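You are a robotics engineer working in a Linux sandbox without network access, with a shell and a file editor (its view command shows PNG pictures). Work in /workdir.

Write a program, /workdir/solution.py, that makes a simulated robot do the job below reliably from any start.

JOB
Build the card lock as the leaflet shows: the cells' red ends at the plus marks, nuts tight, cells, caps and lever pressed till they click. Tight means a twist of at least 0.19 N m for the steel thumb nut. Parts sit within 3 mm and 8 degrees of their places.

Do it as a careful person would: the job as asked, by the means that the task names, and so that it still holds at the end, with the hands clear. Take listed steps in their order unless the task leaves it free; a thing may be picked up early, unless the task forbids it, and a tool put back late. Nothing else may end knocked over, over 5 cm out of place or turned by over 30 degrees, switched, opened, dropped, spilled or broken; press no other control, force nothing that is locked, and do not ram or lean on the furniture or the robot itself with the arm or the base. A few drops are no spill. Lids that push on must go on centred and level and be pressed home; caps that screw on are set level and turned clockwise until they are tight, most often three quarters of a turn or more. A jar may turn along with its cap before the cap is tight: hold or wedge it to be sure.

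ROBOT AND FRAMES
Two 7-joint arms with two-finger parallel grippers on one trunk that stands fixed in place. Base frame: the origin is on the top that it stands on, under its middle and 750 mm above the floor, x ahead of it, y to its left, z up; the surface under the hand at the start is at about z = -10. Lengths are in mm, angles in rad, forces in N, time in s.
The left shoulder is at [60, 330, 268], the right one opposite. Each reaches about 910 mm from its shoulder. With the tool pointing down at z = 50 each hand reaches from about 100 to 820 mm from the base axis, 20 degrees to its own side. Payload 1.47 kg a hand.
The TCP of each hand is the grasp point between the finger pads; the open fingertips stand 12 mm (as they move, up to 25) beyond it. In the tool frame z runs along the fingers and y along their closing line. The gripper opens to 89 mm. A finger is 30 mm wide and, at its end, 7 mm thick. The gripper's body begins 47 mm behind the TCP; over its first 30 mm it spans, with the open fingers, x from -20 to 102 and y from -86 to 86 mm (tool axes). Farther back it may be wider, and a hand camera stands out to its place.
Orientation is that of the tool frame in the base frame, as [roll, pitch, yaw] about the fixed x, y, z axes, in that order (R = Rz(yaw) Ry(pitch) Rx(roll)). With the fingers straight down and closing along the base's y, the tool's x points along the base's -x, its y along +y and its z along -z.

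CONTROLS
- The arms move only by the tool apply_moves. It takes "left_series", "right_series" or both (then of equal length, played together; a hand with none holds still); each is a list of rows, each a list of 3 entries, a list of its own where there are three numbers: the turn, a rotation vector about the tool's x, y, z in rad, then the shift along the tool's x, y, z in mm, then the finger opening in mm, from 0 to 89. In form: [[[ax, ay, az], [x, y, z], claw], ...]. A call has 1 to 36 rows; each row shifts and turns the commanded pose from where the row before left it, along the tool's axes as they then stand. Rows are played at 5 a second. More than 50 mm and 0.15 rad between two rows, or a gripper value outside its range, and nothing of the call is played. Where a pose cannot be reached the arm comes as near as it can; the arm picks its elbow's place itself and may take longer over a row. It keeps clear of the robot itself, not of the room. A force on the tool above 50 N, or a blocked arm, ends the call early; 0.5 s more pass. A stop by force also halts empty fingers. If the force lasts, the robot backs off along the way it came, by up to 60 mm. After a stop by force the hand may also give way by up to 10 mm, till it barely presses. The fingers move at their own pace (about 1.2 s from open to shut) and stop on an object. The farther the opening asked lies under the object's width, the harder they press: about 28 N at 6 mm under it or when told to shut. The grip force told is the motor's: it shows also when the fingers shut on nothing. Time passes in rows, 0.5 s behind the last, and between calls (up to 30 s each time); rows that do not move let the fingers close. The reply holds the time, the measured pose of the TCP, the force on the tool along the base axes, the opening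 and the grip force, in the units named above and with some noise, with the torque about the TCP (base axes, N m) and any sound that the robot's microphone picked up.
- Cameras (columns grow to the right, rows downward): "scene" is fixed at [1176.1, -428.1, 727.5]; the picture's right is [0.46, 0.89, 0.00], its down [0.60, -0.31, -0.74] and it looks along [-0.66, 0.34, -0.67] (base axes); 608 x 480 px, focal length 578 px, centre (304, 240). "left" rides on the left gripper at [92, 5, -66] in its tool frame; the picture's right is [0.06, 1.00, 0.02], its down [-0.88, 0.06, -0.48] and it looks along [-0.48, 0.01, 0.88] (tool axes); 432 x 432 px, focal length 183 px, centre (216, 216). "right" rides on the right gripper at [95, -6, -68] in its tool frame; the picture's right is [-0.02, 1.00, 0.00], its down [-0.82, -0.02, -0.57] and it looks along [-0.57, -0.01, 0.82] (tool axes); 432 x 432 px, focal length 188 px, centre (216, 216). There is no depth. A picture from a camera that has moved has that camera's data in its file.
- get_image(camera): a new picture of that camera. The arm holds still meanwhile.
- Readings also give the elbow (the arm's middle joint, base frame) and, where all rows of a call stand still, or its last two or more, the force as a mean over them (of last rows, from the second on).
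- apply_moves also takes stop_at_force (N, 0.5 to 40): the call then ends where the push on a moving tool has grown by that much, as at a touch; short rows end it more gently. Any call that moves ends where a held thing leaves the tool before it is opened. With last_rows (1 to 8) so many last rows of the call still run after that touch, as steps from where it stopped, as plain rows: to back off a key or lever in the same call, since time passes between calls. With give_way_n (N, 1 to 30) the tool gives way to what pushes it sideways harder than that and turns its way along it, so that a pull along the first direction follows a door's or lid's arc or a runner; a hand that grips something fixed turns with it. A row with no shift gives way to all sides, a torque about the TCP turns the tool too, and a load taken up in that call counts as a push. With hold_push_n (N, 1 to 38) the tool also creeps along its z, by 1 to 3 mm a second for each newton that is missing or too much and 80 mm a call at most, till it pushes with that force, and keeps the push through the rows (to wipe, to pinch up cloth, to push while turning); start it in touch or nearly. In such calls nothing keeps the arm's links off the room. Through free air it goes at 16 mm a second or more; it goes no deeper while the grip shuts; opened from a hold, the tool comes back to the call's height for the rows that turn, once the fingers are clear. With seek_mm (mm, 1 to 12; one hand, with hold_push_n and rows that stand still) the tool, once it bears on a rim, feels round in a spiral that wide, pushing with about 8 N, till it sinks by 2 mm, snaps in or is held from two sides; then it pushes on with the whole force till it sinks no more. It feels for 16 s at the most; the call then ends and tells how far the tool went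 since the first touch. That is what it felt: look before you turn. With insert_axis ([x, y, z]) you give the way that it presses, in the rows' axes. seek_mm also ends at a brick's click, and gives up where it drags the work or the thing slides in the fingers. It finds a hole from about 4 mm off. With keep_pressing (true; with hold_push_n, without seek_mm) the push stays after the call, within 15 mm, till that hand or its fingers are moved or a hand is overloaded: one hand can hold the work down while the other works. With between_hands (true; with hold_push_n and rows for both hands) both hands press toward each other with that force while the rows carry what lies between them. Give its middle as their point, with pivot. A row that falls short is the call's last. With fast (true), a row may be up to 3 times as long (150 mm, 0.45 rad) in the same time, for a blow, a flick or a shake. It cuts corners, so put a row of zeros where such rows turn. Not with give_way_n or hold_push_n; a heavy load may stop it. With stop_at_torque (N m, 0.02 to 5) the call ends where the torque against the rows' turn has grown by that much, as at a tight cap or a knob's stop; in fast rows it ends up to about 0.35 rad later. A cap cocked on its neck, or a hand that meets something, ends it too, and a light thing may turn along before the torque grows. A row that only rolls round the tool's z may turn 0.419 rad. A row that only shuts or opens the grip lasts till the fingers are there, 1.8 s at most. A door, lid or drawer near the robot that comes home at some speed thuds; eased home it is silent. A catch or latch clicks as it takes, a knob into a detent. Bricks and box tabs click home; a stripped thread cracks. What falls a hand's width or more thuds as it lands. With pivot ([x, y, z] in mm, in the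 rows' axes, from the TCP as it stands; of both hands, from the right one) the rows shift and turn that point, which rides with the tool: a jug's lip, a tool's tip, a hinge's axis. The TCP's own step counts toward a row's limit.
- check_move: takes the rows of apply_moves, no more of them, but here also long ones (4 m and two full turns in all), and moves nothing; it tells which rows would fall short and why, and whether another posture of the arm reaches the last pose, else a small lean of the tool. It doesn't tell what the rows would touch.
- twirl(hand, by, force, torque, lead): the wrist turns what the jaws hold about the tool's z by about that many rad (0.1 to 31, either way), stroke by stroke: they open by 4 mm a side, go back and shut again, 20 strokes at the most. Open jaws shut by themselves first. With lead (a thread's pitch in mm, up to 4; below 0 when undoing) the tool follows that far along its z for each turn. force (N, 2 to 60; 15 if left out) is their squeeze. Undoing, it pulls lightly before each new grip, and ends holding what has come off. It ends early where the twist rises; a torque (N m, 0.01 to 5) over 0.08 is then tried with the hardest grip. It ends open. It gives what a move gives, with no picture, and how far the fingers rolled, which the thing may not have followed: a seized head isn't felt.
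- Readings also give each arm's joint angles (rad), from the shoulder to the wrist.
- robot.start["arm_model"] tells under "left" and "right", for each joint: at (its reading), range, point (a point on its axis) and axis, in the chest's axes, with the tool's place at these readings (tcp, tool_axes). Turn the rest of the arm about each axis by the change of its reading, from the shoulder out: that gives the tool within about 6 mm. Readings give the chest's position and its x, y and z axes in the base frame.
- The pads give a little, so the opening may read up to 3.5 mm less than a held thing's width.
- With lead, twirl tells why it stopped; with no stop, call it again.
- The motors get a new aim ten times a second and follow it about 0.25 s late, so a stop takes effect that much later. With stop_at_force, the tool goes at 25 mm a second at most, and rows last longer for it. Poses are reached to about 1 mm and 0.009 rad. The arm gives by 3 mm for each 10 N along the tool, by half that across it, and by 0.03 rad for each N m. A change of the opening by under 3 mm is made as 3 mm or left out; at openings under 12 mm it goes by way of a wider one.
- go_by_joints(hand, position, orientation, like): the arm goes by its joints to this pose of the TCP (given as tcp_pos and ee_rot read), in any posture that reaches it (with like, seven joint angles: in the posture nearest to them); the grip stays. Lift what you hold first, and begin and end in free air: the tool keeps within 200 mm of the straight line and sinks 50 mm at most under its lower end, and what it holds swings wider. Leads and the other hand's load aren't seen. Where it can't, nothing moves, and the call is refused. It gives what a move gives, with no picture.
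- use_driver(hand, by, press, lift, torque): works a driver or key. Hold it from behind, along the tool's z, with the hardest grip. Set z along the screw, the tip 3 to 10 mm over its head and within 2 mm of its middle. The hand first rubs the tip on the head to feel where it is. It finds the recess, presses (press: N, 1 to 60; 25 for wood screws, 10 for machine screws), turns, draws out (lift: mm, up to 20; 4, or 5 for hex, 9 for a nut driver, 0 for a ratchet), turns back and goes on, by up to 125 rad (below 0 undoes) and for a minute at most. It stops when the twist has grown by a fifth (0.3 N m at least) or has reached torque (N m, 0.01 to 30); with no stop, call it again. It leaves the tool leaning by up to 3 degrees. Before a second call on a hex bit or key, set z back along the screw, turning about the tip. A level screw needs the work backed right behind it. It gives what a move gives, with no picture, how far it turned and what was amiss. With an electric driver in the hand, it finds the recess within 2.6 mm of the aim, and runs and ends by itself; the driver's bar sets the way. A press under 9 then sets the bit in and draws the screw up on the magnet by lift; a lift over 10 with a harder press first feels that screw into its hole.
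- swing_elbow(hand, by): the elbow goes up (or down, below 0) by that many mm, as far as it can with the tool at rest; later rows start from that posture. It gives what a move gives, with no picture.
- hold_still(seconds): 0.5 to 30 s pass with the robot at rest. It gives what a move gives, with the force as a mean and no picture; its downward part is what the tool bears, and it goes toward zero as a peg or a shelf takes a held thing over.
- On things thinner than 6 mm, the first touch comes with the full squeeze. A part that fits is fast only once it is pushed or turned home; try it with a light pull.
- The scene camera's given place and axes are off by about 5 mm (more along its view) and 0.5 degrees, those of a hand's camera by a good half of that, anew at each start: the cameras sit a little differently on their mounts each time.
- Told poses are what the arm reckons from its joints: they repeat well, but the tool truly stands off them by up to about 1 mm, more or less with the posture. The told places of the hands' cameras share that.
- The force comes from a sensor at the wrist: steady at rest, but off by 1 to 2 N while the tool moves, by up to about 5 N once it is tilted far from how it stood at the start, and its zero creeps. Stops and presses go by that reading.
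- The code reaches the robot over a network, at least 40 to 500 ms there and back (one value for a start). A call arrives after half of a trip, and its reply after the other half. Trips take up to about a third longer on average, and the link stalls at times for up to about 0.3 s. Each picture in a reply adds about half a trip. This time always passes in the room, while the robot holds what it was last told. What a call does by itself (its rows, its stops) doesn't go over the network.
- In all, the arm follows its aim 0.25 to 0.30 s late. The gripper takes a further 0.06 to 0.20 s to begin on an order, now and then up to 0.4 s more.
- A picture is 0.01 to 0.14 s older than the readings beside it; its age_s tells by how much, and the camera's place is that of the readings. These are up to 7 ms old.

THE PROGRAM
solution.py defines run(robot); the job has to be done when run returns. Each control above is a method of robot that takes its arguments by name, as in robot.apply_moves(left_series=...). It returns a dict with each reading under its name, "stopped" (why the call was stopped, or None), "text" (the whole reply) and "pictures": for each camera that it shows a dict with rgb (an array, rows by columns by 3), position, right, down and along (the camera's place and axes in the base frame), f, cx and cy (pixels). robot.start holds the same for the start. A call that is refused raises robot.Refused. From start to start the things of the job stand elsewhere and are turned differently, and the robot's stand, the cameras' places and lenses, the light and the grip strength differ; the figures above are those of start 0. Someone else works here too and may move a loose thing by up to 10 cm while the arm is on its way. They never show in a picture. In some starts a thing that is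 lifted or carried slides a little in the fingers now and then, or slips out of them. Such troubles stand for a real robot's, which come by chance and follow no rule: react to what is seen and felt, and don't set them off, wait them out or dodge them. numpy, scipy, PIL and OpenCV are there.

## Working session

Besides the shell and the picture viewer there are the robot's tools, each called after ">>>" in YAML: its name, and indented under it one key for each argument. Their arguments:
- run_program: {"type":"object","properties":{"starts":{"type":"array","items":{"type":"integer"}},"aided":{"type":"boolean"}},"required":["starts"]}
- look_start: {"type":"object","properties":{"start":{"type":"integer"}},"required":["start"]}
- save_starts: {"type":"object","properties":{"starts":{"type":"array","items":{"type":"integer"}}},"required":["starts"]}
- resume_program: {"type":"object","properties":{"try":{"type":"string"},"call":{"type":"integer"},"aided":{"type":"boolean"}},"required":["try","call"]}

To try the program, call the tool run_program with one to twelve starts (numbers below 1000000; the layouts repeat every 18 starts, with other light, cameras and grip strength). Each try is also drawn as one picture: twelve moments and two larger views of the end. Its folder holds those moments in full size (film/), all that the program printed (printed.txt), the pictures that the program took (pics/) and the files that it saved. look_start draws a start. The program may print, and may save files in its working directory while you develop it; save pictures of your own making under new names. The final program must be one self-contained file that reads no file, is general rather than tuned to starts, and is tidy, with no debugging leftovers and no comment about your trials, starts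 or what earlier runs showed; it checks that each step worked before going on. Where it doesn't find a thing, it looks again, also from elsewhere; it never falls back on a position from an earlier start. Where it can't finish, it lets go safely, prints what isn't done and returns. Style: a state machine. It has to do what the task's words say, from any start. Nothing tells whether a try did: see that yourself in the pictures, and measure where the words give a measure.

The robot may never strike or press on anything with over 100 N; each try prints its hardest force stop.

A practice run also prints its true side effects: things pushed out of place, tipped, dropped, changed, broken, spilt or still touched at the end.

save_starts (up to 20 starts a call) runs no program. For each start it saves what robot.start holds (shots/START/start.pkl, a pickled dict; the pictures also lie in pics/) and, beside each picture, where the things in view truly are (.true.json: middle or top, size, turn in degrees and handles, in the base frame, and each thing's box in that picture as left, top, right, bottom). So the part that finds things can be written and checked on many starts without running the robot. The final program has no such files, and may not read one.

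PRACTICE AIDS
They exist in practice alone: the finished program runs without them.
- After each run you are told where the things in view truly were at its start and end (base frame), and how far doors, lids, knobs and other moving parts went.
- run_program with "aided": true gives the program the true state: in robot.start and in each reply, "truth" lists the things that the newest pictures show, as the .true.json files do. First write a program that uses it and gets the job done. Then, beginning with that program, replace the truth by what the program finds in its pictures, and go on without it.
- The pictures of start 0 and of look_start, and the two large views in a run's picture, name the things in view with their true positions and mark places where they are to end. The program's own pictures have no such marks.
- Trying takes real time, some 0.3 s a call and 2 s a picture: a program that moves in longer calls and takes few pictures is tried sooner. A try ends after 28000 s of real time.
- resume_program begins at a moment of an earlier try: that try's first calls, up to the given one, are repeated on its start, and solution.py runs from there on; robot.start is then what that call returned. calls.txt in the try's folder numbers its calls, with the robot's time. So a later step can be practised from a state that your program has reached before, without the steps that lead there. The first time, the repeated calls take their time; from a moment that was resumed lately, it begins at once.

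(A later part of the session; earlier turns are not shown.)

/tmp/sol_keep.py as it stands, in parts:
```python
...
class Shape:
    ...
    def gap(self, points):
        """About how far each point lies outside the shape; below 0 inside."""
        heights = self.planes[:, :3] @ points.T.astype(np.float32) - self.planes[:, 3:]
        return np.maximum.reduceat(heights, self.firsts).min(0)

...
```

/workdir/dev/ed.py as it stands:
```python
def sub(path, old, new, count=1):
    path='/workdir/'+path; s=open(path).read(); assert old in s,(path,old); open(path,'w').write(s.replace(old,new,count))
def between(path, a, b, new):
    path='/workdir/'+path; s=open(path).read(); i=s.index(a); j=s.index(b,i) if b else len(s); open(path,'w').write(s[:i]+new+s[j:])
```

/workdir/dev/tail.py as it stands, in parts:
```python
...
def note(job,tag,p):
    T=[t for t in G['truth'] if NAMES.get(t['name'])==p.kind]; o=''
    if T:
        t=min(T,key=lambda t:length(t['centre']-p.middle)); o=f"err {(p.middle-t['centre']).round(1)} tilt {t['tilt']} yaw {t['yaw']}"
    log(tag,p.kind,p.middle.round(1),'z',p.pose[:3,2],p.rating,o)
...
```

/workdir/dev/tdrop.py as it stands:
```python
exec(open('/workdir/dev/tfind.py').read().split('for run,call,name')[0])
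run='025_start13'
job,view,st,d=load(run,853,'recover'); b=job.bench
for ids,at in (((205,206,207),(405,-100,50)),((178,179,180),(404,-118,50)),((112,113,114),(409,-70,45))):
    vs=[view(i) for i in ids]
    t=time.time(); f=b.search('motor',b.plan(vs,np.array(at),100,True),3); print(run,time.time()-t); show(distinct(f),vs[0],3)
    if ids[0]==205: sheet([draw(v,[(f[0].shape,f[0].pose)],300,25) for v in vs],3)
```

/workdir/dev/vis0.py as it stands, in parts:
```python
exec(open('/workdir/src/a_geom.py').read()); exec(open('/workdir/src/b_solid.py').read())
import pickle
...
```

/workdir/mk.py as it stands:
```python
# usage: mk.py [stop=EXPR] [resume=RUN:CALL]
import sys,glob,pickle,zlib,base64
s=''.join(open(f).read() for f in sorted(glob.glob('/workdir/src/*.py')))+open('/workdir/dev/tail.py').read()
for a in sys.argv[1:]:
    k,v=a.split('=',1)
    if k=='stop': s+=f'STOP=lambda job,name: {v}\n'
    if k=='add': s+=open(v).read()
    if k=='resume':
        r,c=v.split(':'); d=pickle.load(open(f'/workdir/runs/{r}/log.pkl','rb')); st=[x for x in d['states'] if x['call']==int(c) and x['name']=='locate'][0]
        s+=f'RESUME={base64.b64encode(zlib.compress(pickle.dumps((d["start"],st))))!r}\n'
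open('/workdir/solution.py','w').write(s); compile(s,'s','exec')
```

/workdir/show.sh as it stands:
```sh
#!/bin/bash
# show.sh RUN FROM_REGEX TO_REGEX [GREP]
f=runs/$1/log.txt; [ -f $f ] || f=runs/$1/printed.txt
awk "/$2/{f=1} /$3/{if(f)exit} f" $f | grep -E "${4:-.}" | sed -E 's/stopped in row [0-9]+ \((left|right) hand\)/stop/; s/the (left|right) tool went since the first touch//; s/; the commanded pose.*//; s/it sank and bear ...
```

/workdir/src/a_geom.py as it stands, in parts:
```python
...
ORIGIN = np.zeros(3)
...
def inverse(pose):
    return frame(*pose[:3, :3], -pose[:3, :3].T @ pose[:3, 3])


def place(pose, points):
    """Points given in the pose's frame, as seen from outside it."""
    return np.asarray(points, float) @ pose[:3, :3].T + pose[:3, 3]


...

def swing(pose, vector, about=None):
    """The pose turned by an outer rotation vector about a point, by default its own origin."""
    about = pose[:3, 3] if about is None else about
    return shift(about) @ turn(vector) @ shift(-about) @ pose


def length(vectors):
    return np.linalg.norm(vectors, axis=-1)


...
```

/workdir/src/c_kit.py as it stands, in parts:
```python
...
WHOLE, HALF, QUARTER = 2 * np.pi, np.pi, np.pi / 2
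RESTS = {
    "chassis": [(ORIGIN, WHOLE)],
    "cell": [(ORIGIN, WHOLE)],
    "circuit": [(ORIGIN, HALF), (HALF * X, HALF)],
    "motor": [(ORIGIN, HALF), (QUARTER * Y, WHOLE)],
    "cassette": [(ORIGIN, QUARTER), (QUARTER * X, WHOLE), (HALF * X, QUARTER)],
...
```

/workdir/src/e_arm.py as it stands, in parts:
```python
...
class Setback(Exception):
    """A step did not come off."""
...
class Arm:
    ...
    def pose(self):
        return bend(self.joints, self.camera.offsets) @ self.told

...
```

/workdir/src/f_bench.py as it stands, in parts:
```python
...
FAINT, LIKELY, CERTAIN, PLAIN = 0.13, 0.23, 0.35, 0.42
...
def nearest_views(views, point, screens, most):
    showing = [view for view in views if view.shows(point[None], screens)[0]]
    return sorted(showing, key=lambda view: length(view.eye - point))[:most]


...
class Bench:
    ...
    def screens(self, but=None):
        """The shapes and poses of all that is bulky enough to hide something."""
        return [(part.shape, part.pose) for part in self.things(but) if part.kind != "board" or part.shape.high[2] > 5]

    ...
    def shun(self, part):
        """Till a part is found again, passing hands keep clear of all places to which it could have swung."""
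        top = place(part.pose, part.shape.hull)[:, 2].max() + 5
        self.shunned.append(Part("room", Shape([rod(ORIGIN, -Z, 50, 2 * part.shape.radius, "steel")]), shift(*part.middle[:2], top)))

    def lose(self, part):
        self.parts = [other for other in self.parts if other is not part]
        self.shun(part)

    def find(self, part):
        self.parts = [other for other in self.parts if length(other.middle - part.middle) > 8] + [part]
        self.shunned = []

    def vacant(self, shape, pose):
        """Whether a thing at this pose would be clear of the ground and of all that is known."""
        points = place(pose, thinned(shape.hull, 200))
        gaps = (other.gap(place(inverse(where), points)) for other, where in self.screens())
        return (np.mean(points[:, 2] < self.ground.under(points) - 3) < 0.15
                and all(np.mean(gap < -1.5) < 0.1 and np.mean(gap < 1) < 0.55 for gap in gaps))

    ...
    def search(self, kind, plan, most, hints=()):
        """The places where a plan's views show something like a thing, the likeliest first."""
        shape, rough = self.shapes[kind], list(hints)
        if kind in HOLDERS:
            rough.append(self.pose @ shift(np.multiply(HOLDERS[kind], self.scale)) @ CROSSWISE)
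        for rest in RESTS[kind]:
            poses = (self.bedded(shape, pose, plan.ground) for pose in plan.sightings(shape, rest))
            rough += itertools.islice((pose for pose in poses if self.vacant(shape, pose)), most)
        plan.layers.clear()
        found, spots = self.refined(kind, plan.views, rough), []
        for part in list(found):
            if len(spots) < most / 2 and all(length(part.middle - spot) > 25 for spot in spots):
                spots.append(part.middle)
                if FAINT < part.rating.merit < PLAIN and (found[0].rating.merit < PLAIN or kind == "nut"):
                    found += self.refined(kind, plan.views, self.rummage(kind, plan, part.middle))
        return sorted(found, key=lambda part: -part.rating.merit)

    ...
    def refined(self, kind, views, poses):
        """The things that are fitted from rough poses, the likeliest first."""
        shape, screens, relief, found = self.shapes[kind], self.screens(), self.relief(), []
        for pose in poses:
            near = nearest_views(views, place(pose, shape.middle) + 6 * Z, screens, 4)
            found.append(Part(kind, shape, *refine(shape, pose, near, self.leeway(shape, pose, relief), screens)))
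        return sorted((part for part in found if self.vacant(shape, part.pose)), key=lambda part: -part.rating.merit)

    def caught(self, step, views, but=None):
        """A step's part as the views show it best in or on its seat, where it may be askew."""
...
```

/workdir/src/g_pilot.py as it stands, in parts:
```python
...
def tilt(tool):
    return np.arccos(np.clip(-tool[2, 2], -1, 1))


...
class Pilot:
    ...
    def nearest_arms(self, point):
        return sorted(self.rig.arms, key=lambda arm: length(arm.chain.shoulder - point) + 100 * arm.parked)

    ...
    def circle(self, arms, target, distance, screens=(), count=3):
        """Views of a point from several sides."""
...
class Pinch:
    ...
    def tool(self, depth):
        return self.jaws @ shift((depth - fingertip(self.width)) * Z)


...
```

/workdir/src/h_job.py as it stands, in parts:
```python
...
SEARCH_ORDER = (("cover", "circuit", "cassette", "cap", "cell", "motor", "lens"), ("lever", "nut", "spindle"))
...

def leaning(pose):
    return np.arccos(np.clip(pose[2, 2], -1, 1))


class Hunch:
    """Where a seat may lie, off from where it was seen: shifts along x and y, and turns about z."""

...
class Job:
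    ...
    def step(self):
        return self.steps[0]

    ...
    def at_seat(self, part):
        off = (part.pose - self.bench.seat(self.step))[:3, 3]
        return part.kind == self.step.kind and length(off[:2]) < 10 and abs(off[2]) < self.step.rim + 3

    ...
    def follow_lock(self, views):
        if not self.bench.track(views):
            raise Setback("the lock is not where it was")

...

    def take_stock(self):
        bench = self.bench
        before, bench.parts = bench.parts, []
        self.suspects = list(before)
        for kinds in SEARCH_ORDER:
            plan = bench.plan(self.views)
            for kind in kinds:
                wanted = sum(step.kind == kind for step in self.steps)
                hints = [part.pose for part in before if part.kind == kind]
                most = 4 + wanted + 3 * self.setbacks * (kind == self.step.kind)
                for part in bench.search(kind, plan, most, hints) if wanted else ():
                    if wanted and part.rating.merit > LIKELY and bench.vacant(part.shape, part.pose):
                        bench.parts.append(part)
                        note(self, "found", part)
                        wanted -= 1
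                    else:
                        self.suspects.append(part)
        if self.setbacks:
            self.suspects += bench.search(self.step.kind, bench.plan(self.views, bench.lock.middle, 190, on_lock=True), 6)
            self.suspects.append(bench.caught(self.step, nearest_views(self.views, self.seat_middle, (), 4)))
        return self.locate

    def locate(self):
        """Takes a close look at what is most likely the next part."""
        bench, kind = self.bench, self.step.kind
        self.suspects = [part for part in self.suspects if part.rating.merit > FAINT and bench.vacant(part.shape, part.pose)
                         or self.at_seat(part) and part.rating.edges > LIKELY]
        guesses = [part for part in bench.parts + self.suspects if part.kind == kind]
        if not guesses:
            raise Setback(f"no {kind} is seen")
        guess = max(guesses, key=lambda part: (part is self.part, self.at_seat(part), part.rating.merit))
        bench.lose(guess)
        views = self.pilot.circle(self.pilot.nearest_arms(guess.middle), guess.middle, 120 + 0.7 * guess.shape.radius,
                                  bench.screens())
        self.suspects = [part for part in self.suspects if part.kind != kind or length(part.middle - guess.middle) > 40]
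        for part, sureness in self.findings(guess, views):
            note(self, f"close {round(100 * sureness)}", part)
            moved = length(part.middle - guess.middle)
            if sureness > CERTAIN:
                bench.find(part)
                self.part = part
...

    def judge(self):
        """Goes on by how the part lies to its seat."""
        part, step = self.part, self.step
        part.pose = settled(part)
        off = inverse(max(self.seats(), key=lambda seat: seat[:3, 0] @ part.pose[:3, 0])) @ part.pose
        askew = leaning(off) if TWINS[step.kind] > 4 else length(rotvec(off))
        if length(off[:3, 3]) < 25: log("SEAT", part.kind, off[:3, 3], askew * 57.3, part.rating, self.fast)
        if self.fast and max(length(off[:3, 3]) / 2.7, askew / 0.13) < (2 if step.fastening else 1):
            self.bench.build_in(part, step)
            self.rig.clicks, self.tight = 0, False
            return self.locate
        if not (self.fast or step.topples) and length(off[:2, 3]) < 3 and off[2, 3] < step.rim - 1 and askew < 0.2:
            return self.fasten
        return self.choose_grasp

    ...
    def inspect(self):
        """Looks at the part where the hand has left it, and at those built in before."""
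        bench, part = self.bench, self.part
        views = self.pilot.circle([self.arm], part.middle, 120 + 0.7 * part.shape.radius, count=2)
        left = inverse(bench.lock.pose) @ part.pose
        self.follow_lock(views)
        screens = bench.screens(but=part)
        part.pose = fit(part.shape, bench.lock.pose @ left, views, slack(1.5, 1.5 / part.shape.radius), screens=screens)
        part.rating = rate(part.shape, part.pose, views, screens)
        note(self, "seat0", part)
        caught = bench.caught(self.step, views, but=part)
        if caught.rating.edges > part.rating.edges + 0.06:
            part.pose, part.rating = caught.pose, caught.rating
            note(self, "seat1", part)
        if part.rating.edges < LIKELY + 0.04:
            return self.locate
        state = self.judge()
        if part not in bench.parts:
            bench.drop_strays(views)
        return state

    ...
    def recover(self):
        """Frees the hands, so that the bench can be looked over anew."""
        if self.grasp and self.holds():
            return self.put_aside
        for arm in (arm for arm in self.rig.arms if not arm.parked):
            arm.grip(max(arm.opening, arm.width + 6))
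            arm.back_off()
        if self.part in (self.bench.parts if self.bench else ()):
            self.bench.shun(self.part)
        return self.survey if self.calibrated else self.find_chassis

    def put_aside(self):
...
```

View /workdir/v/a.png

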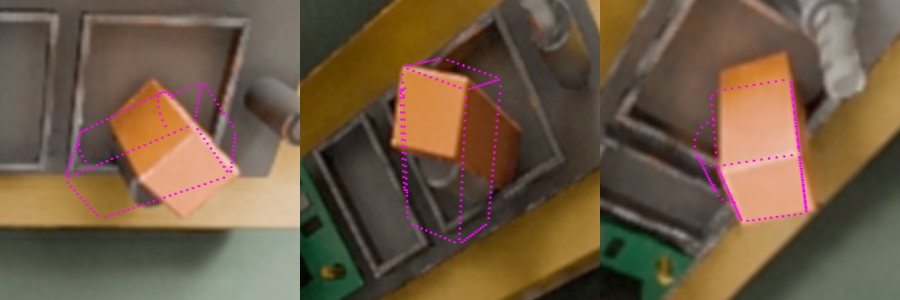

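```bash
cd /workdir; export OMP_NUM_THREADS=1; cat > /tmp/e.py <<'E'
exec(open('/workdir/dev/ed.py').read())
H='src/h_job.py'; F='src/f_bench.py'; K='src/c_kit.py'
sub(K,'''"motor": [(ORIGIN, HALF), (QUARTER * Y, WHOLE)],''','''"motor": [(ORIGIN, HALF), (QUARTER * Y, WHOLE), (QUARTER * X, WHOLE), (2.4 * Y, WHOLE)],''')
sub(K,'''"circuit": [(ORIGIN, HALF), (HALF * X, HALF)],''','''"circuit": [(ORIGIN, HALF), (HALF * X, HALF), (2.15 * X, WHOLE), (2.39 * Y, WHOLE)],''')
between(H,'''    def take_stock(self):''','''    def judge(self):''','''    def take_stock(self):
        """Finds the loose parts in the views, first where they were before. What is doubtful is kept as a suspect."""
        bench = self.bench
        before, bench.parts, self.part = bench.parts, [], None
        self.suspects = list(before)
        for kinds in SEARCH_ORDER:
            plan = bench.plan(self.views)
            for kind in kinds:
                hints = [part.pose for part in before if part.kind == kind]
                self.enlist(bench.refined(kind, self.views, hints), CERTAIN)
                if self.missing(kind):
                    most = 4 + self.missing(kind) + 2 * self.setbacks * (kind == self.step.kind)
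                    self.enlist(bench.search(kind, plan, most, hints), LIKELY)
        if self.setbacks:
            self.suspects += bench.search(self.step.kind, bench.plan(self.views, on_top=True), 6)
            self.suspects.append(bench.caught(self.step, nearest_views(self.views, self.seat_middle, (), 4)))
        return self.locate

    def missing(self, kind):
        return sum(step.kind == kind for step in self.steps) - sum(part.kind == kind for part in self.bench.parts)

    def enlist(self, parts, least):
        for part in parts:
            if self.missing(part.kind) and part.rating.merit > least and self.bench.vacant(part.shape, part.pose):
                self.bench.parts.append(part)
                note(self, "found", part)
            else:
                self.suspects.append(part)

    def guesses(self, least):
        """What may be the next part, the likeliest first."""
        guesses = self.bench.parts + [part for part in self.suspects if (
            part.rating.fit > LIKELY if self.at_seat(part)
            else part.rating.merit > least and self.bench.vacant(part.shape, part.pose))]
        return sorted((part for part in guesses if part.kind == self.step.kind), reverse=True,
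                      key=lambda part: (part is self.part, self.at_seat(part), part.rating.merit))

    def locate(self):
        """Takes a close look at what is most likely the next part."""
        bench, kind, guesses = self.bench, self.step.kind, self.guesses(FAINT)
        if not guesses:
            raise Setback(f"no {kind} is seen")
        guess = guesses[0]
        bench.lose(guess)
        views = self.pilot.circle(self.pilot.nearest_arms(guess.middle), guess.middle, 120 + 0.7 * guess.shape.radius,
                                  bench.screens())
        self.suspects = [part for part in self.suspects if part.kind != kind or length(part.middle - guess.middle) > 20]
        for part, sureness in self.findings(guess, views):
            note(self, f"close {round(100 * sureness)}", part)
            moved = length(part.middle - guess.middle)
            if sureness > CERTAIN:
                bench.find(part)
                self.part = part
                return self.judge if moved < 30 else self.locate
            if moved > 40 and sureness > LIKELY:
                self.suspects.append(part)
        if self.guesses(max(FAINT, LIKELY - 0.03 * self.setbacks)):
            return self.locate
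        raise Setback(f"the {kind} is not where it was seen")

    def findings(self, guess, views):
        """What close views show in the seat, near a guess, farther off and on other things, and how sure each is."""
        bench, lenience = self.bench, 0.03 + 0.02 * min(self.setbacks, 2)
        if bench.lock.shape.gap(place(inverse(bench.lock.pose), [guess.middle]))[0] < 25:
            self.follow_lock(views)
        if self.at_seat(guess):
            part = bench.caught(self.step, views)
            yield part, part.rating.fit + 0.04
        for reach, on_top in ((20, False), (130, False), (80, True)):
            plan = bench.plan(views, guess.middle, guess.shape.radius + reach, on_top)
            for part in bench.search(guess.kind, plan, 3, [guess.pose])[:1]:
                yield part, part.rating.merit + lenience - 0.03 * on_top

''')
sub(H,'''        if caught.rating.edges > part.rating.edges + 0.06:''','''        if caught.rating.fit > part.rating.fit + 0.06:''')
sub(H,'''        if part.rating.edges < LIKELY + 0.04:''','''        if part.rating.fit < LIKELY + 0.03:''')
sub(H,'''        if self.part in (self.bench.parts if self.bench else ()):
            self.bench.shun(self.part)
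        return self.survey if self.calibrated else self.find_chassis
''','''        if not self.calibrated:
            return self.find_chassis
        if self.part in self.bench.parts:
            self.bench.shun(self.part)
            return self.locate if self.setbacks % 2 else self.survey
        return self.survey
''')
E
python /tmp/e.py; python mk.py; python dev/tdrop.py;  python dev/tfind.py; grep -B3 -A12 "seat0 motor.*e0.30" runs/025_*/log.txt | cut -c1-220
```

```text
025_start13 2.0802173614501953
   motor [ 403. -104.   58.] [-0.78  0.62  0.  ] <m0.47 e0.52 p0.83 s0.75> err 0.8
   motor [ 407. -107.   58.] [ 0.78 -0.62 -0.  ] <m0.39 e0.42 p0.70 s0.82> err 5.4
   motor [412. -95.  49.] [0.04 0.96 0.29] <m0.16 e0.18 p0.73 s0.74> err 14.9
025_start13 1.8790311813354492
   motor [ 403. -108.   58.] [-0.62 -0.78  0.01] <m0.42 e0.45 p0.65 s0.89> err 3.8
   motor [ 407. -107.   58.] [ 0.78 -0.63 -0.  ] <m0.41 e0.47 p0.58 s0.89> err 5.0
   motor [ 407. -103.   58.] [0.6  0.8  0.01] <m0.37 e0.41 p0.69 s0.77> err 3.8
025_start13 1.8077785968780518
   motor [ 403. -104.   58.] [-0.79  0.61 -0.01] <m0.48 e0.52 p0.82 s0.81> err 1.2
   motor [ 407. -107.   58.] [ 0.79 -0.61 -0.03] <m0.43 e0.52 p0.57 s0.74> err 5.3
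   motor [ 415. -103.   46.] [-0.7   0.14 -0.7 ] <m0.20 e0.26 p0.56 s0.80> err 15.9
024_start3 1.9697506427764893
   nut [309. 341.  10.] [-0.73  0.68  0.01] <m0.42 e0.39 p0.97 s1.26> err 0.5
   nut [304. 345.  10.] [ 0.75 -0.67  0.  ] <m0.29 e0.27 p0.90 s1.30> err 5.7
024_start4 2.2951858043670654
   spindle [ 415. -212.   34.] [ 0.01 -0.    1.  ] <m0.38 e0.41 p0.74 s0.80> err 0.7
   spindle [ 469. -232.   23.] [0.04 0.19 0.98] <m0.27 e0.26 p0.98 s1.02> err 58.4
024_start2 29.216076374053955
   lever [ 186. -342.   17.] [ 0.91 -0.41  0.04] <m0.51 e0.51 p0.97 s0.98> err 0.4
   lever [ 195. -349.   29.] [ 0.11  0.08 -0.99] <m0.35 e0.34 p0.75 s1.06> err 17.2
024_start13 760 22 17.586321115493774
   nut [ 477. -287.   16.] [ 0.31 -0.01  0.95] <m0.30 e0.35 p0.65 s0.75> err 408.8
   nut [ 481. -289.   14.] [-0.27  0.1   0.96] <m0.23 e0.30 p0.63 s0.68> err 410.8
   nut [199. 294.  21.] [-0.89 -0.02  0.47] <m0.19 e0.18 p0.84 s1.24> err 163.5
024_start13 892 28 19.82287287712097
   nut [ 479. -288.   15.] [0.14 0.23 0.96] <m0.27 e0.35 p0.58 s0.69> err 410.0
   nut [359. 323.  12.] [-0.26  0.12  0.96] <m0.26 e0.26 p0.70 s0.99> err 2.6
   nut [338. 321.   4.] [-0.37  0.09  0.92] <m0.24 e0.23 p0.93 s1.05> err 21.8
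024_start3 914 30 18.589518308639526
   nut [308. 340.  10.] [-0.75  0.67  0.01] <m0.42 e0.40 p0.94 s1.36> err 0.9
   nut [304. 344.  10.] [ 0.74 -0.67  0.01] <m0.32 e0.31 p0.84 s1.21> err 5.7
   nut [ 218. -354.    6.] [-0.94 -0.02  0.33] <m0.26 e0.25 p0.85 s1.13> err 495.6
024_start4 538 24 18.95049524307251
   spindle [ 414. -212.   33.] [ 0.01 -0.02  1.  ] <m0.36 e0.40 p0.67 s0.79> err 0.8
   spindle [310. -44.  13.] [-0.16 -0.99 -0.  ] <m0.16 e0.18 p0.73 s0.72> err 199.0
   spindle [375. 337.  19.] [ 0.03 -0.88  0.48] <m0.15 e0.17 p0.62 s1.02> err 550.9
024_start4 678 24 13.517719030380249
   spindle [ 415. -212.   33.] [-0.01 -0.01  1.  ] <m0.38 e0.44 p0.76 s0.68> err 0.6
   spindle [ 430. -198.   35.] [0.3  0.56 0.78] <m0.10 e0.10 p0.75 s0.82> err 20.7
   spindle [193. -50.  13.] [-0.14 -0.99  0.  ] <m0.09 e0.12 p0.72 s0.57> err 275.1
runs/025_start8/log.txt-[441 t694 cpu142 v89] fasten motor
runs/025_start8/log.txt-[441 t694 cpu142 v89] inspect motor
runs/025_start8/log.txt-    track 0 [0.28 0.2 ] 0.10 0.54
runs/025_start8/log.txt:    seat0 motor [411.2 -66.4  46.7] z [ 0.01 -0.03  1.  ] <m0.20 e0.30 p0.39 s0.83> err [ 0.2 -2.4  0.7] tilt 0 yaw -94.0
runs/025_start8/log.txt-    seat1 motor [411.5 -64.2  47.2] z [-0. -0.  1.] <m0.46 e0.55 p0.50 s0.85> err [ 0.5 -0.2  1.2] tilt 0 yaw -94.0
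runs/025_start8/log.txt-    SEAT motor [ 0.54 -0.18  0.14] 0.20 <m0.46 e0.55 p0.50 s0.85> True
runs/025_start8/log.txt-    piece circuit <m0.55 e0.56 p0.83 s0.93>
runs/025_start8/log.txt-    piece motor <m0.46 e0.55 p0.50 s0.85>
runs/025_start8/log.txt-[453 t719 cpu144 v91] locate cassette
runs/025_start8/log.txt-    MISS 456 [-1.39 -1.35 -1.12] [ 0.12  0.24 -0.  ]
runs/025_start8/log.txt-    close 71 cassette [ 385.6 -223.9   13.6] z [-0.   -0.01  1.  ] <m0.68 e0.67 p0.91 s1.00> err [-0.4  0.1  0.6] tilt 0 yaw 105.0
runs/025_start8/log.txt-[467 t742 cpu146 v94] judge cassette
runs/025_start8/log.txt-[467 t742 cpu146 v94] choose_grasp cassette
runs/025_start8/log.txt-    grasp 0 left 0.44 tilt 0.01/0.00 [0.  0.  7.4] 34 18 8
runs/025_start8/log.txt-    SHORT 478 (row 1: joint 7 at its end (1 is at the shoulder); short by 6.0 mm and 0.087 rad; another posture of the arm reaches the last pose)
runs/025_start8/log.txt-[478 t760 cpu146 v94] pick cassette
```

```bash
cd /workdir; export OMP_NUM_THREADS=1; cat > /tmp/e.py <<'E'
exec(open('/workdir/dev/ed.py').read())
H='src/h_job.py'; F='src/f_bench.py'; K='src/c_kit.py'
sub(F,'''                if FAINT < part.rating.merit < PLAIN and (found[0].rating.merit < PLAIN or kind == "nut"):
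''','''                best = part if kind == "nut" else found[0]
                fallen = leaning(best.pose) > length(RESTS[kind][0][0]) + 0.4
                if part.rating.merit > FAINT and (best.rating.merit < PLAIN or fallen):
''')
sub(H,'''def leaning(pose):
    return np.arccos(np.clip(pose[2, 2], -1, 1))


''','')
sub('src/a_geom.py','''def swing(''','''def leaning(pose):
    """How far the pose's z stands off the vertical."""
    return np.arccos(np.clip(pose[2, 2], -1, 1))


def swing(''')
sub('src/g_pilot.py','''    return np.arccos(np.clip(-tool[2, 2], -1, 1))''','''    return np.pi - leaning(tool)''')
E
python /tmp/e.py; python mk.py; python dev/tdrop.py
```

```text
025_start13 8.472584009170532
   motor [ 403. -104.   58.] [-0.78  0.63  0.01] <m0.47 e0.53 p0.84 s0.75> err 0.8
   motor [ 407. -104.   58.] [ 0.62  0.78 -0.02] <m0.42 e0.47 p0.66 s0.79> err 3.6
   motor [ 404. -108.   58.] [-0.62 -0.78  0.02] <m0.41 e0.46 p0.69 s0.77> err 3.9
025_start13 13.494217157363892
   motor [ 403. -104.   58.] [-0.79  0.61 -0.01] <m0.48 e0.52 p0.82 s0.81> err 1.3
   motor [ 403. -108.   58.] [-0.62 -0.78  0.01] <m0.42 e0.45 p0.65 s0.89> err 3.8
   motor [ 407. -107.   58.] [ 0.78 -0.63 -0.  ] <m0.41 e0.47 p0.58 s0.89> err 5.0
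025_start13 11.83012342453003
   motor [ 403. -104.   58.] [-0.79  0.62  0.02] <m0.48 e0.53 p0.81 s0.77> err 1.0
   motor [ 407. -107.   58.] [ 0.79 -0.61 -0.03] <m0.43 e0.52 p0.57 s0.74> err 5.3
   motor [ 404. -108.   58.] [-0.61 -0.79  0.01] <m0.42 e0.47 p0.71 s0.78> err 3.8
```

```bash
cd /workdir; python mk.py; grep -n "fallen" solution.py; ls runs | tail -3; ps aux | grep -c "python"
```

```text
1261:                fallen = leaning(best.pose) > length(RESTS[kind][0][0]) + 0.4
1262:                if part.rating.merit > FAINT and (best.rating.merit < PLAIN or fallen):
025_start4
025_start7
025_start8
2
```

>>> run_program:
  starts: [0,3,13,14,15,16,19,24]
  aided: true

```text
start 0: the program ran to its end; ended at 2004 s after 1039 calls; force stops 0; side effects: none; picture: runs/026_start0/film.png
truly, at the start (base frame, mm): spring cassette middle [290.0, -158.0, 10.0], turned 70.0 degrees; square spindle middle [859.0, 107.0, 28.0], turned -176.0 degrees; clutch motor middle [502.0, 132.0, 13.0], turned 29.0 degrees; reader circuit middle [829.0, 37.0, 10.0], turned 35.0 degrees; bronze lock cover middle [618.0, -135.0, 17.0], turned 155.0 degrees; lock cell middle [268.0, 76.0, 9.0], turned 11.0 degrees; lock cell middle [337.0, 106.0, 9.0], turned 180.0 degrees; lock cell middle [274.0, 43.0, 9.0], turned -177.0 degrees; lock cell middle [357.0, 47.0, 9.0], turned -177.0 degrees; steel thumb nut middle [306.0, -28.0, 10.0], turned -69.0 degrees; steel thumb nut middle [363.0, -18.0, 10.0], turned -21.0 degrees; round reader cap middle [632.0, 140.0, 9.0], turned 72.0 degrees; green signal lens middle [384.0, -151.0, 9.0], turned -6.0 degrees; door lever middle [862.0, -80.0, 13.0], turned -55.0 degrees; lock chassis middle [568.0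, 45.0, 40.0], turned 3.0 degrees; card lock leaflet middle [581.0, 300.0, 120.0], turned 3.0 degrees
truly, at the end (base frame, mm): bronze lock cover middle [572.0, 45.0, 46.0], turned 3.0 degrees; steel thumb nut middle [443.0, 38.0, 68.0], turned 7.0 degrees; steel thumb nut middle [700.0, 51.0, 68.0], turned -166.0 degrees; round reader cap middle [592.0, 46.0, 65.0], turned 82.0 degrees; green signal lens middle [552.0, 44.0, 65.0], turned -21.0 degrees; door lever middle [672.0, 3.0, 84.0], turned 3.0 degrees
[1039] The lock is built.
[1039] END left 0 t 2003.6 MB 516

start 3: the program ran to its end; ended at 2229 s after 1058 calls; force stops 0; side effects: none; picture: runs/026_start3/film.png
truly, at the start (base frame, mm): spring cassette middle [347.0, -194.0, 17.0], turned -82.0 degrees; square spindle middle [500.0, -287.0, 35.0], turned 109.0 degrees; clutch motor middle [515.0, 113.0, 20.0], turned 158.0 degrees; reader circuit middle [558.0, -369.0, 6.0], turned -110.0 degrees; bronze lock cover middle [167.0, -45.0, 13.0], turned -89.0 degrees; lock cell middle [485.0, 252.0, 16.0], turned 91.0 degrees; lock cell middle [446.0, 178.0, 16.0], turned -88.0 degrees; lock cell middle [408.0, 263.0, 16.0], turned -89.0 degrees; lock cell middle [412.0, 182.0, 16.0], turned 93.0 degrees; steel thumb nut middle [320.0, 336.0, 6.0], turned 91.0 degrees; steel thumb nut middle [334.0, 148.0, 17.0], turned -152.0 degrees; round reader cap middle [163.0, 277.0, 5.0], turned -157.0 degrees; green signal lens middle [184.0, 187.0, 5.0], turned 66.0 degrees; door lever middle [237.0, -268.0, 19.0], turned 175.0 degrees; lock chassis middle [410.0, -24.0, 47.0], turned -87.0 degrees; card lock board middle [367.0, -26.0, 17.0], turned -87.0 degrees
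truly, at the end (base frame, mm): bronze lock cover middle [407.0, -24.0, 53.0], turned -86.0 degrees; steel thumb nut middle [416.0, -149.0, 74.0], turned 170.0 degrees; steel thumb nut middle [397.0, 101.0, 74.0], turned 78.0 degrees; round reader cap middle [409.0, -43.0, 71.0], turned -127.0 degrees; green signal lens middle [406.0, -5.0, 71.0], turned 22.0 degrees; door lever middle [368.0, -122.0, 89.0], turned -87.0 degrees
[969] Setback: the right hand did not arrive: stopped in row 6 (right hand): the held thing left the tool; the commanded pose is now the measured one.
[1058] The lock is built.
[1058] END left 0 t 2228.9 MB 482

start 13: the program ran to its end; ended at 2261 s after 1256 calls; force stops 0; side effects: none; picture: runs/026_start13/film.png
truly, at the start (base frame, mm): spring cassette middle [492.0, -235.0, 18.0], turned -3.0 degrees; square spindle middle [468.0, -311.0, 34.0], turned -28.0 degrees; clutch motor middle [489.0, -79.0, 20.0], turned 95.0 degrees; reader circuit middle [373.0, -357.0, 13.0], turned -135.0 degrees; bronze lock cover middle [188.0, -163.0, 19.0], turned -93.0 degrees; lock cell middle [485.0, 259.0, 17.0], turned 79.0 degrees; lock cell middle [452.0, 195.0, 17.0], turned -87.0 degrees; lock cell middle [395.0, 248.0, 17.0], turned 97.0 degrees; lock cell middle [413.0, 188.0, 17.0], turned -84.0 degrees; steel thumb nut middle [359.0, 324.0, 10.0], turned 39.0 degrees; steel thumb nut middle [363.0, 203.0, 17.0], turned 29.0 degrees; round reader cap middle [296.0, 347.0, 6.0], turned 57.0 degrees; green signal lens middle [283.0, 149.0, 17.0], turned 114.0 degrees; door lever middle [288.0, -269.0, 20.0], turned 154.0 degrees; lock chassis middle [408.0, -11.0, 46.0], turned -88.0 degrees; card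 lock board middle [366.0, -13.0, 17.0], turned -88.0 degrees
truly, at the end (base frame, mm): bronze lock cover middle [406.0, -12.0, 52.0], turned -87.0 degrees; steel thumb nut middle [412.0, -133.0, 73.0], turned -44.0 degrees; round reader cap middle [407.0, -31.0, 70.0], turned -142.0 degrees; green signal lens middle [405.0, 6.0, 70.0], turned 106.0 degrees; door lever middle [367.0, -108.0, 87.0], turned -87.0 degrees
[704] Setback: the nut is not where it was seen.
[839] Setback: the nut is not where it was seen.
[1256] The lock is built.
[1256] END left 0 t 2261.0 MB 553

start 14: the program ran to its end; ended at 2714 s after 1338 calls; force stops 0; side effects: none; picture: runs/026_start14/film.png
truly, at the start (base frame, mm): spring cassette middle [253.0, 236.0, 14.0], turned 30.0 degrees; square spindle middle [500.0, -305.0, 31.0], turned -176.0 degrees; clutch motor middle [501.0, -29.0, 17.0], turned -129.0 degrees; reader circuit middle [374.0, -382.0, 3.0], turned -87.0 degrees; bronze lock cover middle [282.0, -33.0, 20.0], turned -86.0 degrees; lock cell middle [441.0, 258.0, 13.0], turned 98.0 degrees; lock cell middle [443.0, 181.0, 13.0], turned -92.0 degrees; lock cell middle [402.0, 257.0, 13.0], turned -85.0 degrees; lock cell middle [410.0, 173.0, 13.0], turned 96.0 degrees; steel thumb nut middle [284.0, 279.0, 14.0], turned 141.0 degrees; steel thumb nut middle [316.0, 158.0, 14.0], turned -48.0 degrees; round reader cap middle [518.0, 49.0, 13.0], turned -11.0 degrees; green signal lens middle [199.0, -135.0, 2.0], turned -106.0 degrees; door lever middle [289.0, -255.0, 16.0], turned 108.0 degrees; lock chassis middle [416.0, -21.0, 42.0], turned -85.0 degrees; card lock board middle [374.0, -24.0, 14.0], turned -85.0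 degrees
truly, at the end (base frame, mm): bronze lock cover middle [415.0, -21.0, 48.0], turned -85.0 degrees; steel thumb nut middle [425.0, -142.0, 69.0], turned 127.0 degrees; steel thumb nut middle [404.0, 100.0, 69.0], turned 155.0 degrees; round reader cap middle [417.0, -40.0, 66.0], turned -31.0 degrees; green signal lens middle [414.0, -3.0, 66.0], turned -32.0 degrees; door lever middle [379.0, -117.0, 83.0], turned -85.0 degrees
[409] Setback: the left hand did not arrive: stopped in row 2 (left hand): the held thing left the tool; the commanded pose is now the measured one.
[531] Setback: the cassette does not go into its seat.
[696] Setback: the right hand did not arrive: stopped in row 6 (right hand): the held thing left the tool; the commanded pose is now the measured one.
[727] Setback: the right hand did not arrive: stopped in row 4 (right hand): the held thing left the tool; the commanded pose is now the measured one.
[1338] The lock is built.
[1338] END left 0 t 2714.3 MB 515

start 15: the program ran to its end; ended at 2524 s after 1179 calls; force stops 0; side effects: none; picture: runs/026_start15/film.png
truly, at the start (base frame, mm): spring cassette middle [501.0, -33.0, 13.0], turned 50.0 degrees; square spindle middle [415.0, -248.0, 33.0], turned 137.0 degrees; clutch motor middle [406.0, -181.0, 19.0], turned 160.0 degrees; reader circuit middle [342.0, -299.0, 12.0], turned -77.0 degrees; bronze lock cover middle [172.0, 103.0, 20.0], turned 71.0 degrees; lock cell middle [467.0, 328.0, 15.0], turned -85.0 degrees; lock cell middle [465.0, 254.0, 15.0], turned -94.0 degrees; lock cell middle [413.0, 305.0, 15.0], turned 89.0 degrees; lock cell middle [407.0, 242.0, 15.0], turned 87.0 degrees; steel thumb nut middle [390.0, 407.0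, 4.0], turned 24.0 degrees; steel thumb nut middle [362.0, 226.0, 16.0], turned -159.0 degrees; round reader cap middle [259.0, 327.0, 15.0], turned -22.0 degrees; green signal lens middle [219.0, 354.0, 15.0], turned 106.0 degrees; door lever middle [231.0, -181.0, 18.0], turned 20.0 degrees; lock chassis middle [384.0, 44.0, 44.0], turned -93.0 degrees; card lock leaflet middle [646.0, 85.0, 123.0], turned -93.0 degrees
truly, at the end (base frame, mm): bronze lock cover middle [385.0, 45.0, 50.0], turned -92.0 degrees; steel thumb nut middle [379.0, -78.0, 71.0], turned 50.0 degrees; steel thumb nut middle [390.0, 165.0, 71.0], turned -54.0 degrees; round reader cap middle [384.0, 26.0, 68.0], turned -172.0 degrees; green signal lens middle [385.0, 63.0, 68.0], turned -123.0 degrees; door lever middle [336.0, -46.0, 86.0], turned -93.0 degrees
[893] Setback: the cap does not go into its seat.
[1179] The lock is built.
[1179] END left 0 t 2523.8 MB 508

start 16: the program ran to its end; ended at 2267 s after 1243 calls; force stops 0; side effects: none; picture: runs/026_start16/film.png
truly, at the start (base frame, mm): spring cassette middle [509.0, 205.0, 7.0], turned 1.0 degrees; square spindle middle [443.0, -235.0, 28.0], turned -73.0 degrees; clutch motor middle [443.0, -128.0, 14.0], turned 36.0 degrees; reader circuit middle [316.0, -209.0, 12.0], turned -156.0 degrees; bronze lock cover middle [257.0, 62.0, 18.0], turned 91.0 degrees; lock cell middle [453.0, 354.0, 11.0], turned 84.0 degrees; lock cell middle [453.0, 267.0, 11.0], turned -88.0 degrees; lock cell middle [396.0, 330.0, 11.0], turned -91.0 degrees; lock cell middle [381.0, 255.0, 11.0], turned 103.0 degrees; steel thumb nut middle [349.0, 333.0, 11.0], turned -79.0 degrees; steel thumb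 nut middle [345.0, 280.0, 11.0], turned 79.0 degrees; round reader cap middle [159.0, 415.0, 0.0], turned 179.0 degrees; green signal lens middle [199.0, 94.0, 11.0], turned 58.0 degrees; door lever middle [191.0, -115.0, 11.0], turned -172.0 degrees; card lock leaflet middle [648.0, -25.0, 119.0], turned -90.0 degrees; lock chassis middle [391.0, 66.0, 40.0], turned -88.0 degrees
truly, at the end (base frame, mm): bronze lock cover middle [392.0, 66.0, 46.0], turned -88.0 degrees; steel thumb nut middle [395.0, -55.0, 67.0], turned -114.0 degrees; steel thumb nut middle [388.0, 187.0, 67.0], turned 165.0 degrees; round reader cap middle [392.0, 47.0, 64.0], turned 127.0 degrees; green signal lens middle [391.0, 84.0, 64.0], turned -2.0 degrees; door lever middle [350.0, -27.0, 81.0], turned -90.0 degrees
[450] Setback: the right hand did not arrive: stopped in row 6 (right hand): the held thing left the tool; the commanded pose is now the measured one.
[539] Setback: the cassette does not go into its seat.
[1155] Setback: the left hand did not arrive: stopped in row 3 (left hand): the held thing left the tool; the commanded pose is now the measured one.
[1243] The lock is built.
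[1243] END left 0 t 2266.8 MB 532

start 19: the program ran to its end; ended at 1887 s after 1037 calls; force stops 0; side effects: none; picture: runs/026_start19/film.png
truly, at the start (base frame, mm): spring cassette middle [330.0, -177.0, 19.0], turned -117.0 degrees; square spindle middle [487.0, -261.0, 37.0], turned -93.0 degrees; clutch motor middle [516.0, -65.0, 22.0], turned 135.0 degrees; reader circuit middle [434.0, -283.0, 19.0], turned 44.0 degrees; bronze lock cover middle [221.0, 34.0, 26.0], turned 103.0 degrees; lock cell middle [456.0, 340.0, 18.0], turned 106.0 degrees; lock cell middle [478.0, 246.0, 18.0], turned -94.0 degrees; lock cell middle [416.0, 338.0, 18.0], turned 90.0 degrees; lock cell middle [417.0, 254.0, 18.0], turned 90.0 degrees; steel thumb nut middle [342.0, 381.0, 18.0], turned -88.0 degrees; steel thumb nut middle [367.0, 227.0, 18.0], turned -68.0 degrees; round reader cap middle [179.0, 308.0, 9.0], turned 121.0 degrees; green signal lens middle [256.0, 356.0, 18.0], turned 152.0 degrees; door lever middle [194.0, -189.0, 20.0], turned 177.0 degrees; lock chassis middle [405.0, 40.0, 49.0], turned -90.0 degrees; card lock board middle [361.0, 39.0, 18.0], turned -90.0 degrees
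truly, at the end (base frame, mm): spring cassette middle [406.0, -60.0, 52.0], turned 90.0 degrees; square spindle middle [405.0, -60.0, 70.0], turned -90.0 degrees; bronze lock cover middle [405.0, 39.0, 56.0], turned -90.0 degrees; steel thumb nut middle [405.0, 170.0, 78.0], turned 168.0 degrees; steel thumb nut middle [406.0, -90.0, 78.0], turned -61.0 degrees; round reader cap middle [405.0, 19.0, 75.0], turned -141.0 degrees; green signal lens middle [405.0, 59.0, 75.0], turned -74.0 degrees; door lever middle [362.0, -37.0, 91.0], turned -117.0 degrees; lock chassis middle [405.0, 40.0, 49.0], turned -90.0 degrees; card lock board middle [361.0, 40.0, 18.0], turned -90.0 degrees; card lock leaflet middle [661.0, 21.0, 127.0], turned -90.0 degrees
[983] Setback: the left hand did not arrive: it fell short.
[989] Setback: the left hand did not arrive: it fell short.
[996] Setback: the left hand did not arrive: it fell short.
[1002] Setback: the left hand did not arrive: it fell short.
[1009] Setback: the left hand did not arrive: it fell short.
[1014] Setback: the left hand did not arrive: it fell short.
[1021] Setback: the left hand did not arrive: it fell short.
[1027] Setback: the left hand did not arrive: it fell short.
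[1034] Setback: the left hand did not arrive: it fell short.
[1037] Not done: lever.
[1037] END left 1 t 1886.8 MB 413

start 24: the program ran to its end; ended at 2553 s after 1202 calls; force stops 0; side effects: none; picture: runs/026_start24/film.png
truly, at the start (base frame, mm): spring cassette middle [281.0, 323.0, 10.0], turned 74.0 degrees; square spindle middle [406.0, -284.0, 28.0], turned -121.0 degrees; clutch motor middle [468.0, -72.0, 13.0], turned 99.0 degrees; reader circuit middle [283.0, -334.0, 10.0], turned -33.0 degrees; bronze lock cover middle [255.0, 14.0, 17.0], turned -110.0 degrees; lock cell middle [469.0, 289.0, 9.0], turned 70.0 degrees; lock cell middle [457.0, 190.0, 9.0], turned -90.0 degrees; lock cell middle [428.0, 281.0, 9.0], turned 84.0 degrees; lock cell middle [395.0, 191.0, 9.0], turned -102.0 degrees; steel thumb nut middle [387.0, 328.0, 10.0], turned -16.0 degrees; steel thumb nut middle [330.0, 242.0, 10.0], turned -125.0 degrees; round reader cap middle [472.0, -184.0, 9.0], turned 102.0 degrees; green signal lens middle [147.0, -46.0, -2.0], turned -79.0 degrees; door lever middle [245.0, -258.0, 13.0], turned -33.0 degrees; card lock leaflet middle [633.0, 18.0, 116.0], turned -96.0 degrees; lock chassis middle [382.0, -9.0, 40.0], turned -96.0 degrees
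truly, at the end (base frame, mm): bronze lock cover middle [382.0, -8.0, 46.0], turned -96.0 degrees; steel thumb nut middle [367.0, -136.0, 68.0], turned -78.0 degrees; steel thumb nut middle [397.0, 118.0, 68.0], turned -20.0 degrees; round reader cap middle [380.0, -28.0, 65.0], turned 164.0 degrees; green signal lens middle [384.0, 11.0, 65.0], turned 11.0 degrees; door lever middle [325.0, -100.0, 84.0], turned -97.0 degrees
[262] Setback: no cell is seen.
[515] Setback: the right hand did not arrive: stopped in row 2 (right hand): the held thing left the tool; the commanded pose is now the measured one.
[1202] The lock is built.
[1202] END left 0 t 2552.7 MB 447
```

```bash
cd /workdir; ./show.sh 026_start19 'locate lever' '^\[1002' | head -90
```

```text
[930 t1781 cpu215 v159] locate lever
 close 46 lever [193.2 -190.3 18.9] z [0.03 1. 0.] <m0.43 e0.43 p0.98 s0.94> err [0.2 -0.3 -0.1] tilt 90 yaw 178.0
[943 t1804 cpu218 v162] judge lever
[943 t1804 cpu218 v162] choose_grasp lever
 grasp 1 left 6.66 tilt 0.18/1.40 [-1.53 -41.2 35.15] 18 18 8
 course blocked [3 4 5 6 7 8 9] 17
 MISS 951 [-3.71 -1.01 0.66] [0.25 -0.04 0.24]
 SHORT 955 (row 1: the arm would meet the other arm; short by 51.0 mm and 0.436 rad; another posture of the arm reaches the last pose)
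[955 t1829 cpu220 v162] pick lever
 pregrasp [-0.2 0.3 0.02] <m0.56 e0.56 p0.93 s0.97>
 left 0.86 width -0.21 27.9 [-1.4 -1. 0.8]
 hold v163 [0.55 0.55] [0.5 0.1 -0.1] [-0.5 -0.3 -0.3] [0.3 0.3 0.2] [-0.3 -0.4 -0.2] err [0.6 -0.7 0.2]
[961 t1837 cpu220 v164] carry lever
 SHORT 962 (row 14: the arm would meet the other arm; short by 4.0 mm and 0.07 rad; another posture of the arm reaches the last pose)
 SHORT 963 (row 11: the arm would meet the other arm; short by 11.0 mm and 0.052 rad; another posture of the arm reaches the last pose)
 hold v164 [0.58 0.6] [0.1 -0. 0.1] [0.6 0.1 0.] [0.4 -0.1 -0.2] [1.2 0.4 -0.2] err [0.4 0. 0.7]
 track 0 [0.37 0.14] 0.12 0.49
[970 t1849 cpu221 v165] insert lever
 hold v165 [0.6 0.6] [-0. -0. -0.] [-0.1 -0. 0.] [0.3 -0.1 -0.4] [0. 0.2 -0.1] err [0.7 0.1 0.7]
 track 0 [-0.16 -0.12] 0.06 0.43
 land [0. 0. 0.] -> [-1.35 -1.11 1.82] [-0.06 0.1 -0.11] [-2. -0.6 -0.3]
[974 t1857 cpu221 v166] release lever
 TRUE-SLIDE 975 apply_moves [-6.5 13.1 27.3] -> [-8.7 17.1 28.2] 25.60
 TRUE-MOVE 975 apply_moves spindle [407. -60. 70. 0.] -> [405. -60. 70. 3.]
[976 t1860 cpu221 v166] locate lever
 SHORT 977 (row 1: the arm would meet the other arm; short by 52.0 mm and 0.0 rad; another posture of the arm reaches the last pose)
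 SHORT 978 (row 1: the arm would meet the other arm; short by 52.0 mm and 0.0 rad; another posture of the arm reaches the last pose)
 SHORT 979 (row 1: the arm would meet the other arm; short by 52.0 mm and 0.0 rad; another posture of the arm reaches the last pose)
 SHORT 980 (row 1: the arm would meet the other arm; short by 52.0 mm and 0.0 rad; another posture of the arm reaches the last pose)
 SHORT 981 (row 1: the arm would meet the other arm; short by 52.0 mm and 0.0 rad; another posture of the arm reaches the last pose)
 SHORT 982 (row 1: the arm would meet the other arm; short by 52.0 mm and 0.0 rad; another posture of the arm reaches the last pose)
 MISS 983 [1.77 68.9 11.2] [-0.04 0.05 0.03]
Setback: the left hand did not arrive: it fell short.
[983 t1861 cpu221 v166] recover lever
[985 t1863 cpu221 v166] survey lever
 course blocked [13 14 15 16 17 18 19 20 21 22 23 24 25 26 27 28 29] 30
 course blocked [11 12 13 14 15 16 17 18 19] 30
 SHORT 986 (row 1: the arm would meet the other arm; short by 55.0 mm and 0.0 rad; another posture of the arm reaches the last pose)
 SHORT 987 (row 1: the arm would meet the other arm; short by 58.0 mm and 0.0 rad; another posture of the arm reaches the last pose)
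 course blocked [8 9 10 11 12 13 14 15 16 17 18 19 20 21 22 23 24 25] 28
 SHORT 988 (row 1: the arm would meet the other arm; short by 55.0 mm and 0.0 rad; another posture of the arm reaches the last pose)
 MISS 989 [1.92 65.1 11.17] [-0. -0.06 -0.01]
Setback: the left hand did not arrive: it fell short.
[989 t1864 cpu221 v166] recover lever
[991 t1866 cpu221 v166] survey lever
 SHORT 992 (row 1: the arm would meet the other arm; short by 58.0 mm and 0.0 rad; another posture of the arm reaches the last pose)
 course blocked [7 8 9 10 11 12 13 14 15 16 17 18 19 20] 30
 SHORT 993 (row 1: the arm would meet the other arm; short by 58.0 mm and 0.0 rad; another posture of the arm reaches the last pose)
 SHORT 994 (row 1: the arm would meet the other arm; short by 60.0 mm and 0.0 rad; another posture of the arm reaches the last pose)
 course blocked [8 9 10 11 12 13 14 15 16 17 18 19 20 21 22 23 24 25] 28
 SHORT 995 (row 1: the arm would meet the other arm; short by 58.0 mm and 0.0 rad; another posture of the arm reaches the last pose)
 MISS 996 [2.11 65.18 11.26] [-0. 0. 0.]
Setback: the left hand did not arrive: it fell short.
[996 t1868 cpu222 v166] recover lever
[998 t1870 cpu222 v166] survey lever
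 course blocked [13 14 15 16 17 18 19 20 21 22 23 24 25 26 27 28 29] 30
 course blocked [12 13 14 15 16 17 18 19] 30
 SHORT 999 (row 1: the arm would meet the other arm; short by 61.0 mm and 0.0 rad; another posture of the arm reaches the last pose)
 SHORT 1000 (row 1: the arm would meet the other arm; short by 63.0 mm and 0.0 rad; another posture of the arm reaches the last pose)
 course blocked [8 9 10 11 12 13 14 15 16 17 18 19 20 21 22 23 24 25] 28
 SHORT 1001 (row 1: the arm would meet the other arm; short by 61.0 mm and 0.0 rad; another posture of the arm reaches the last pose)
 MISS 1002 [2.11 65.18 11.26] [-0. 0. 0.]
Setback: the left hand did not arrive: it fell short.
```

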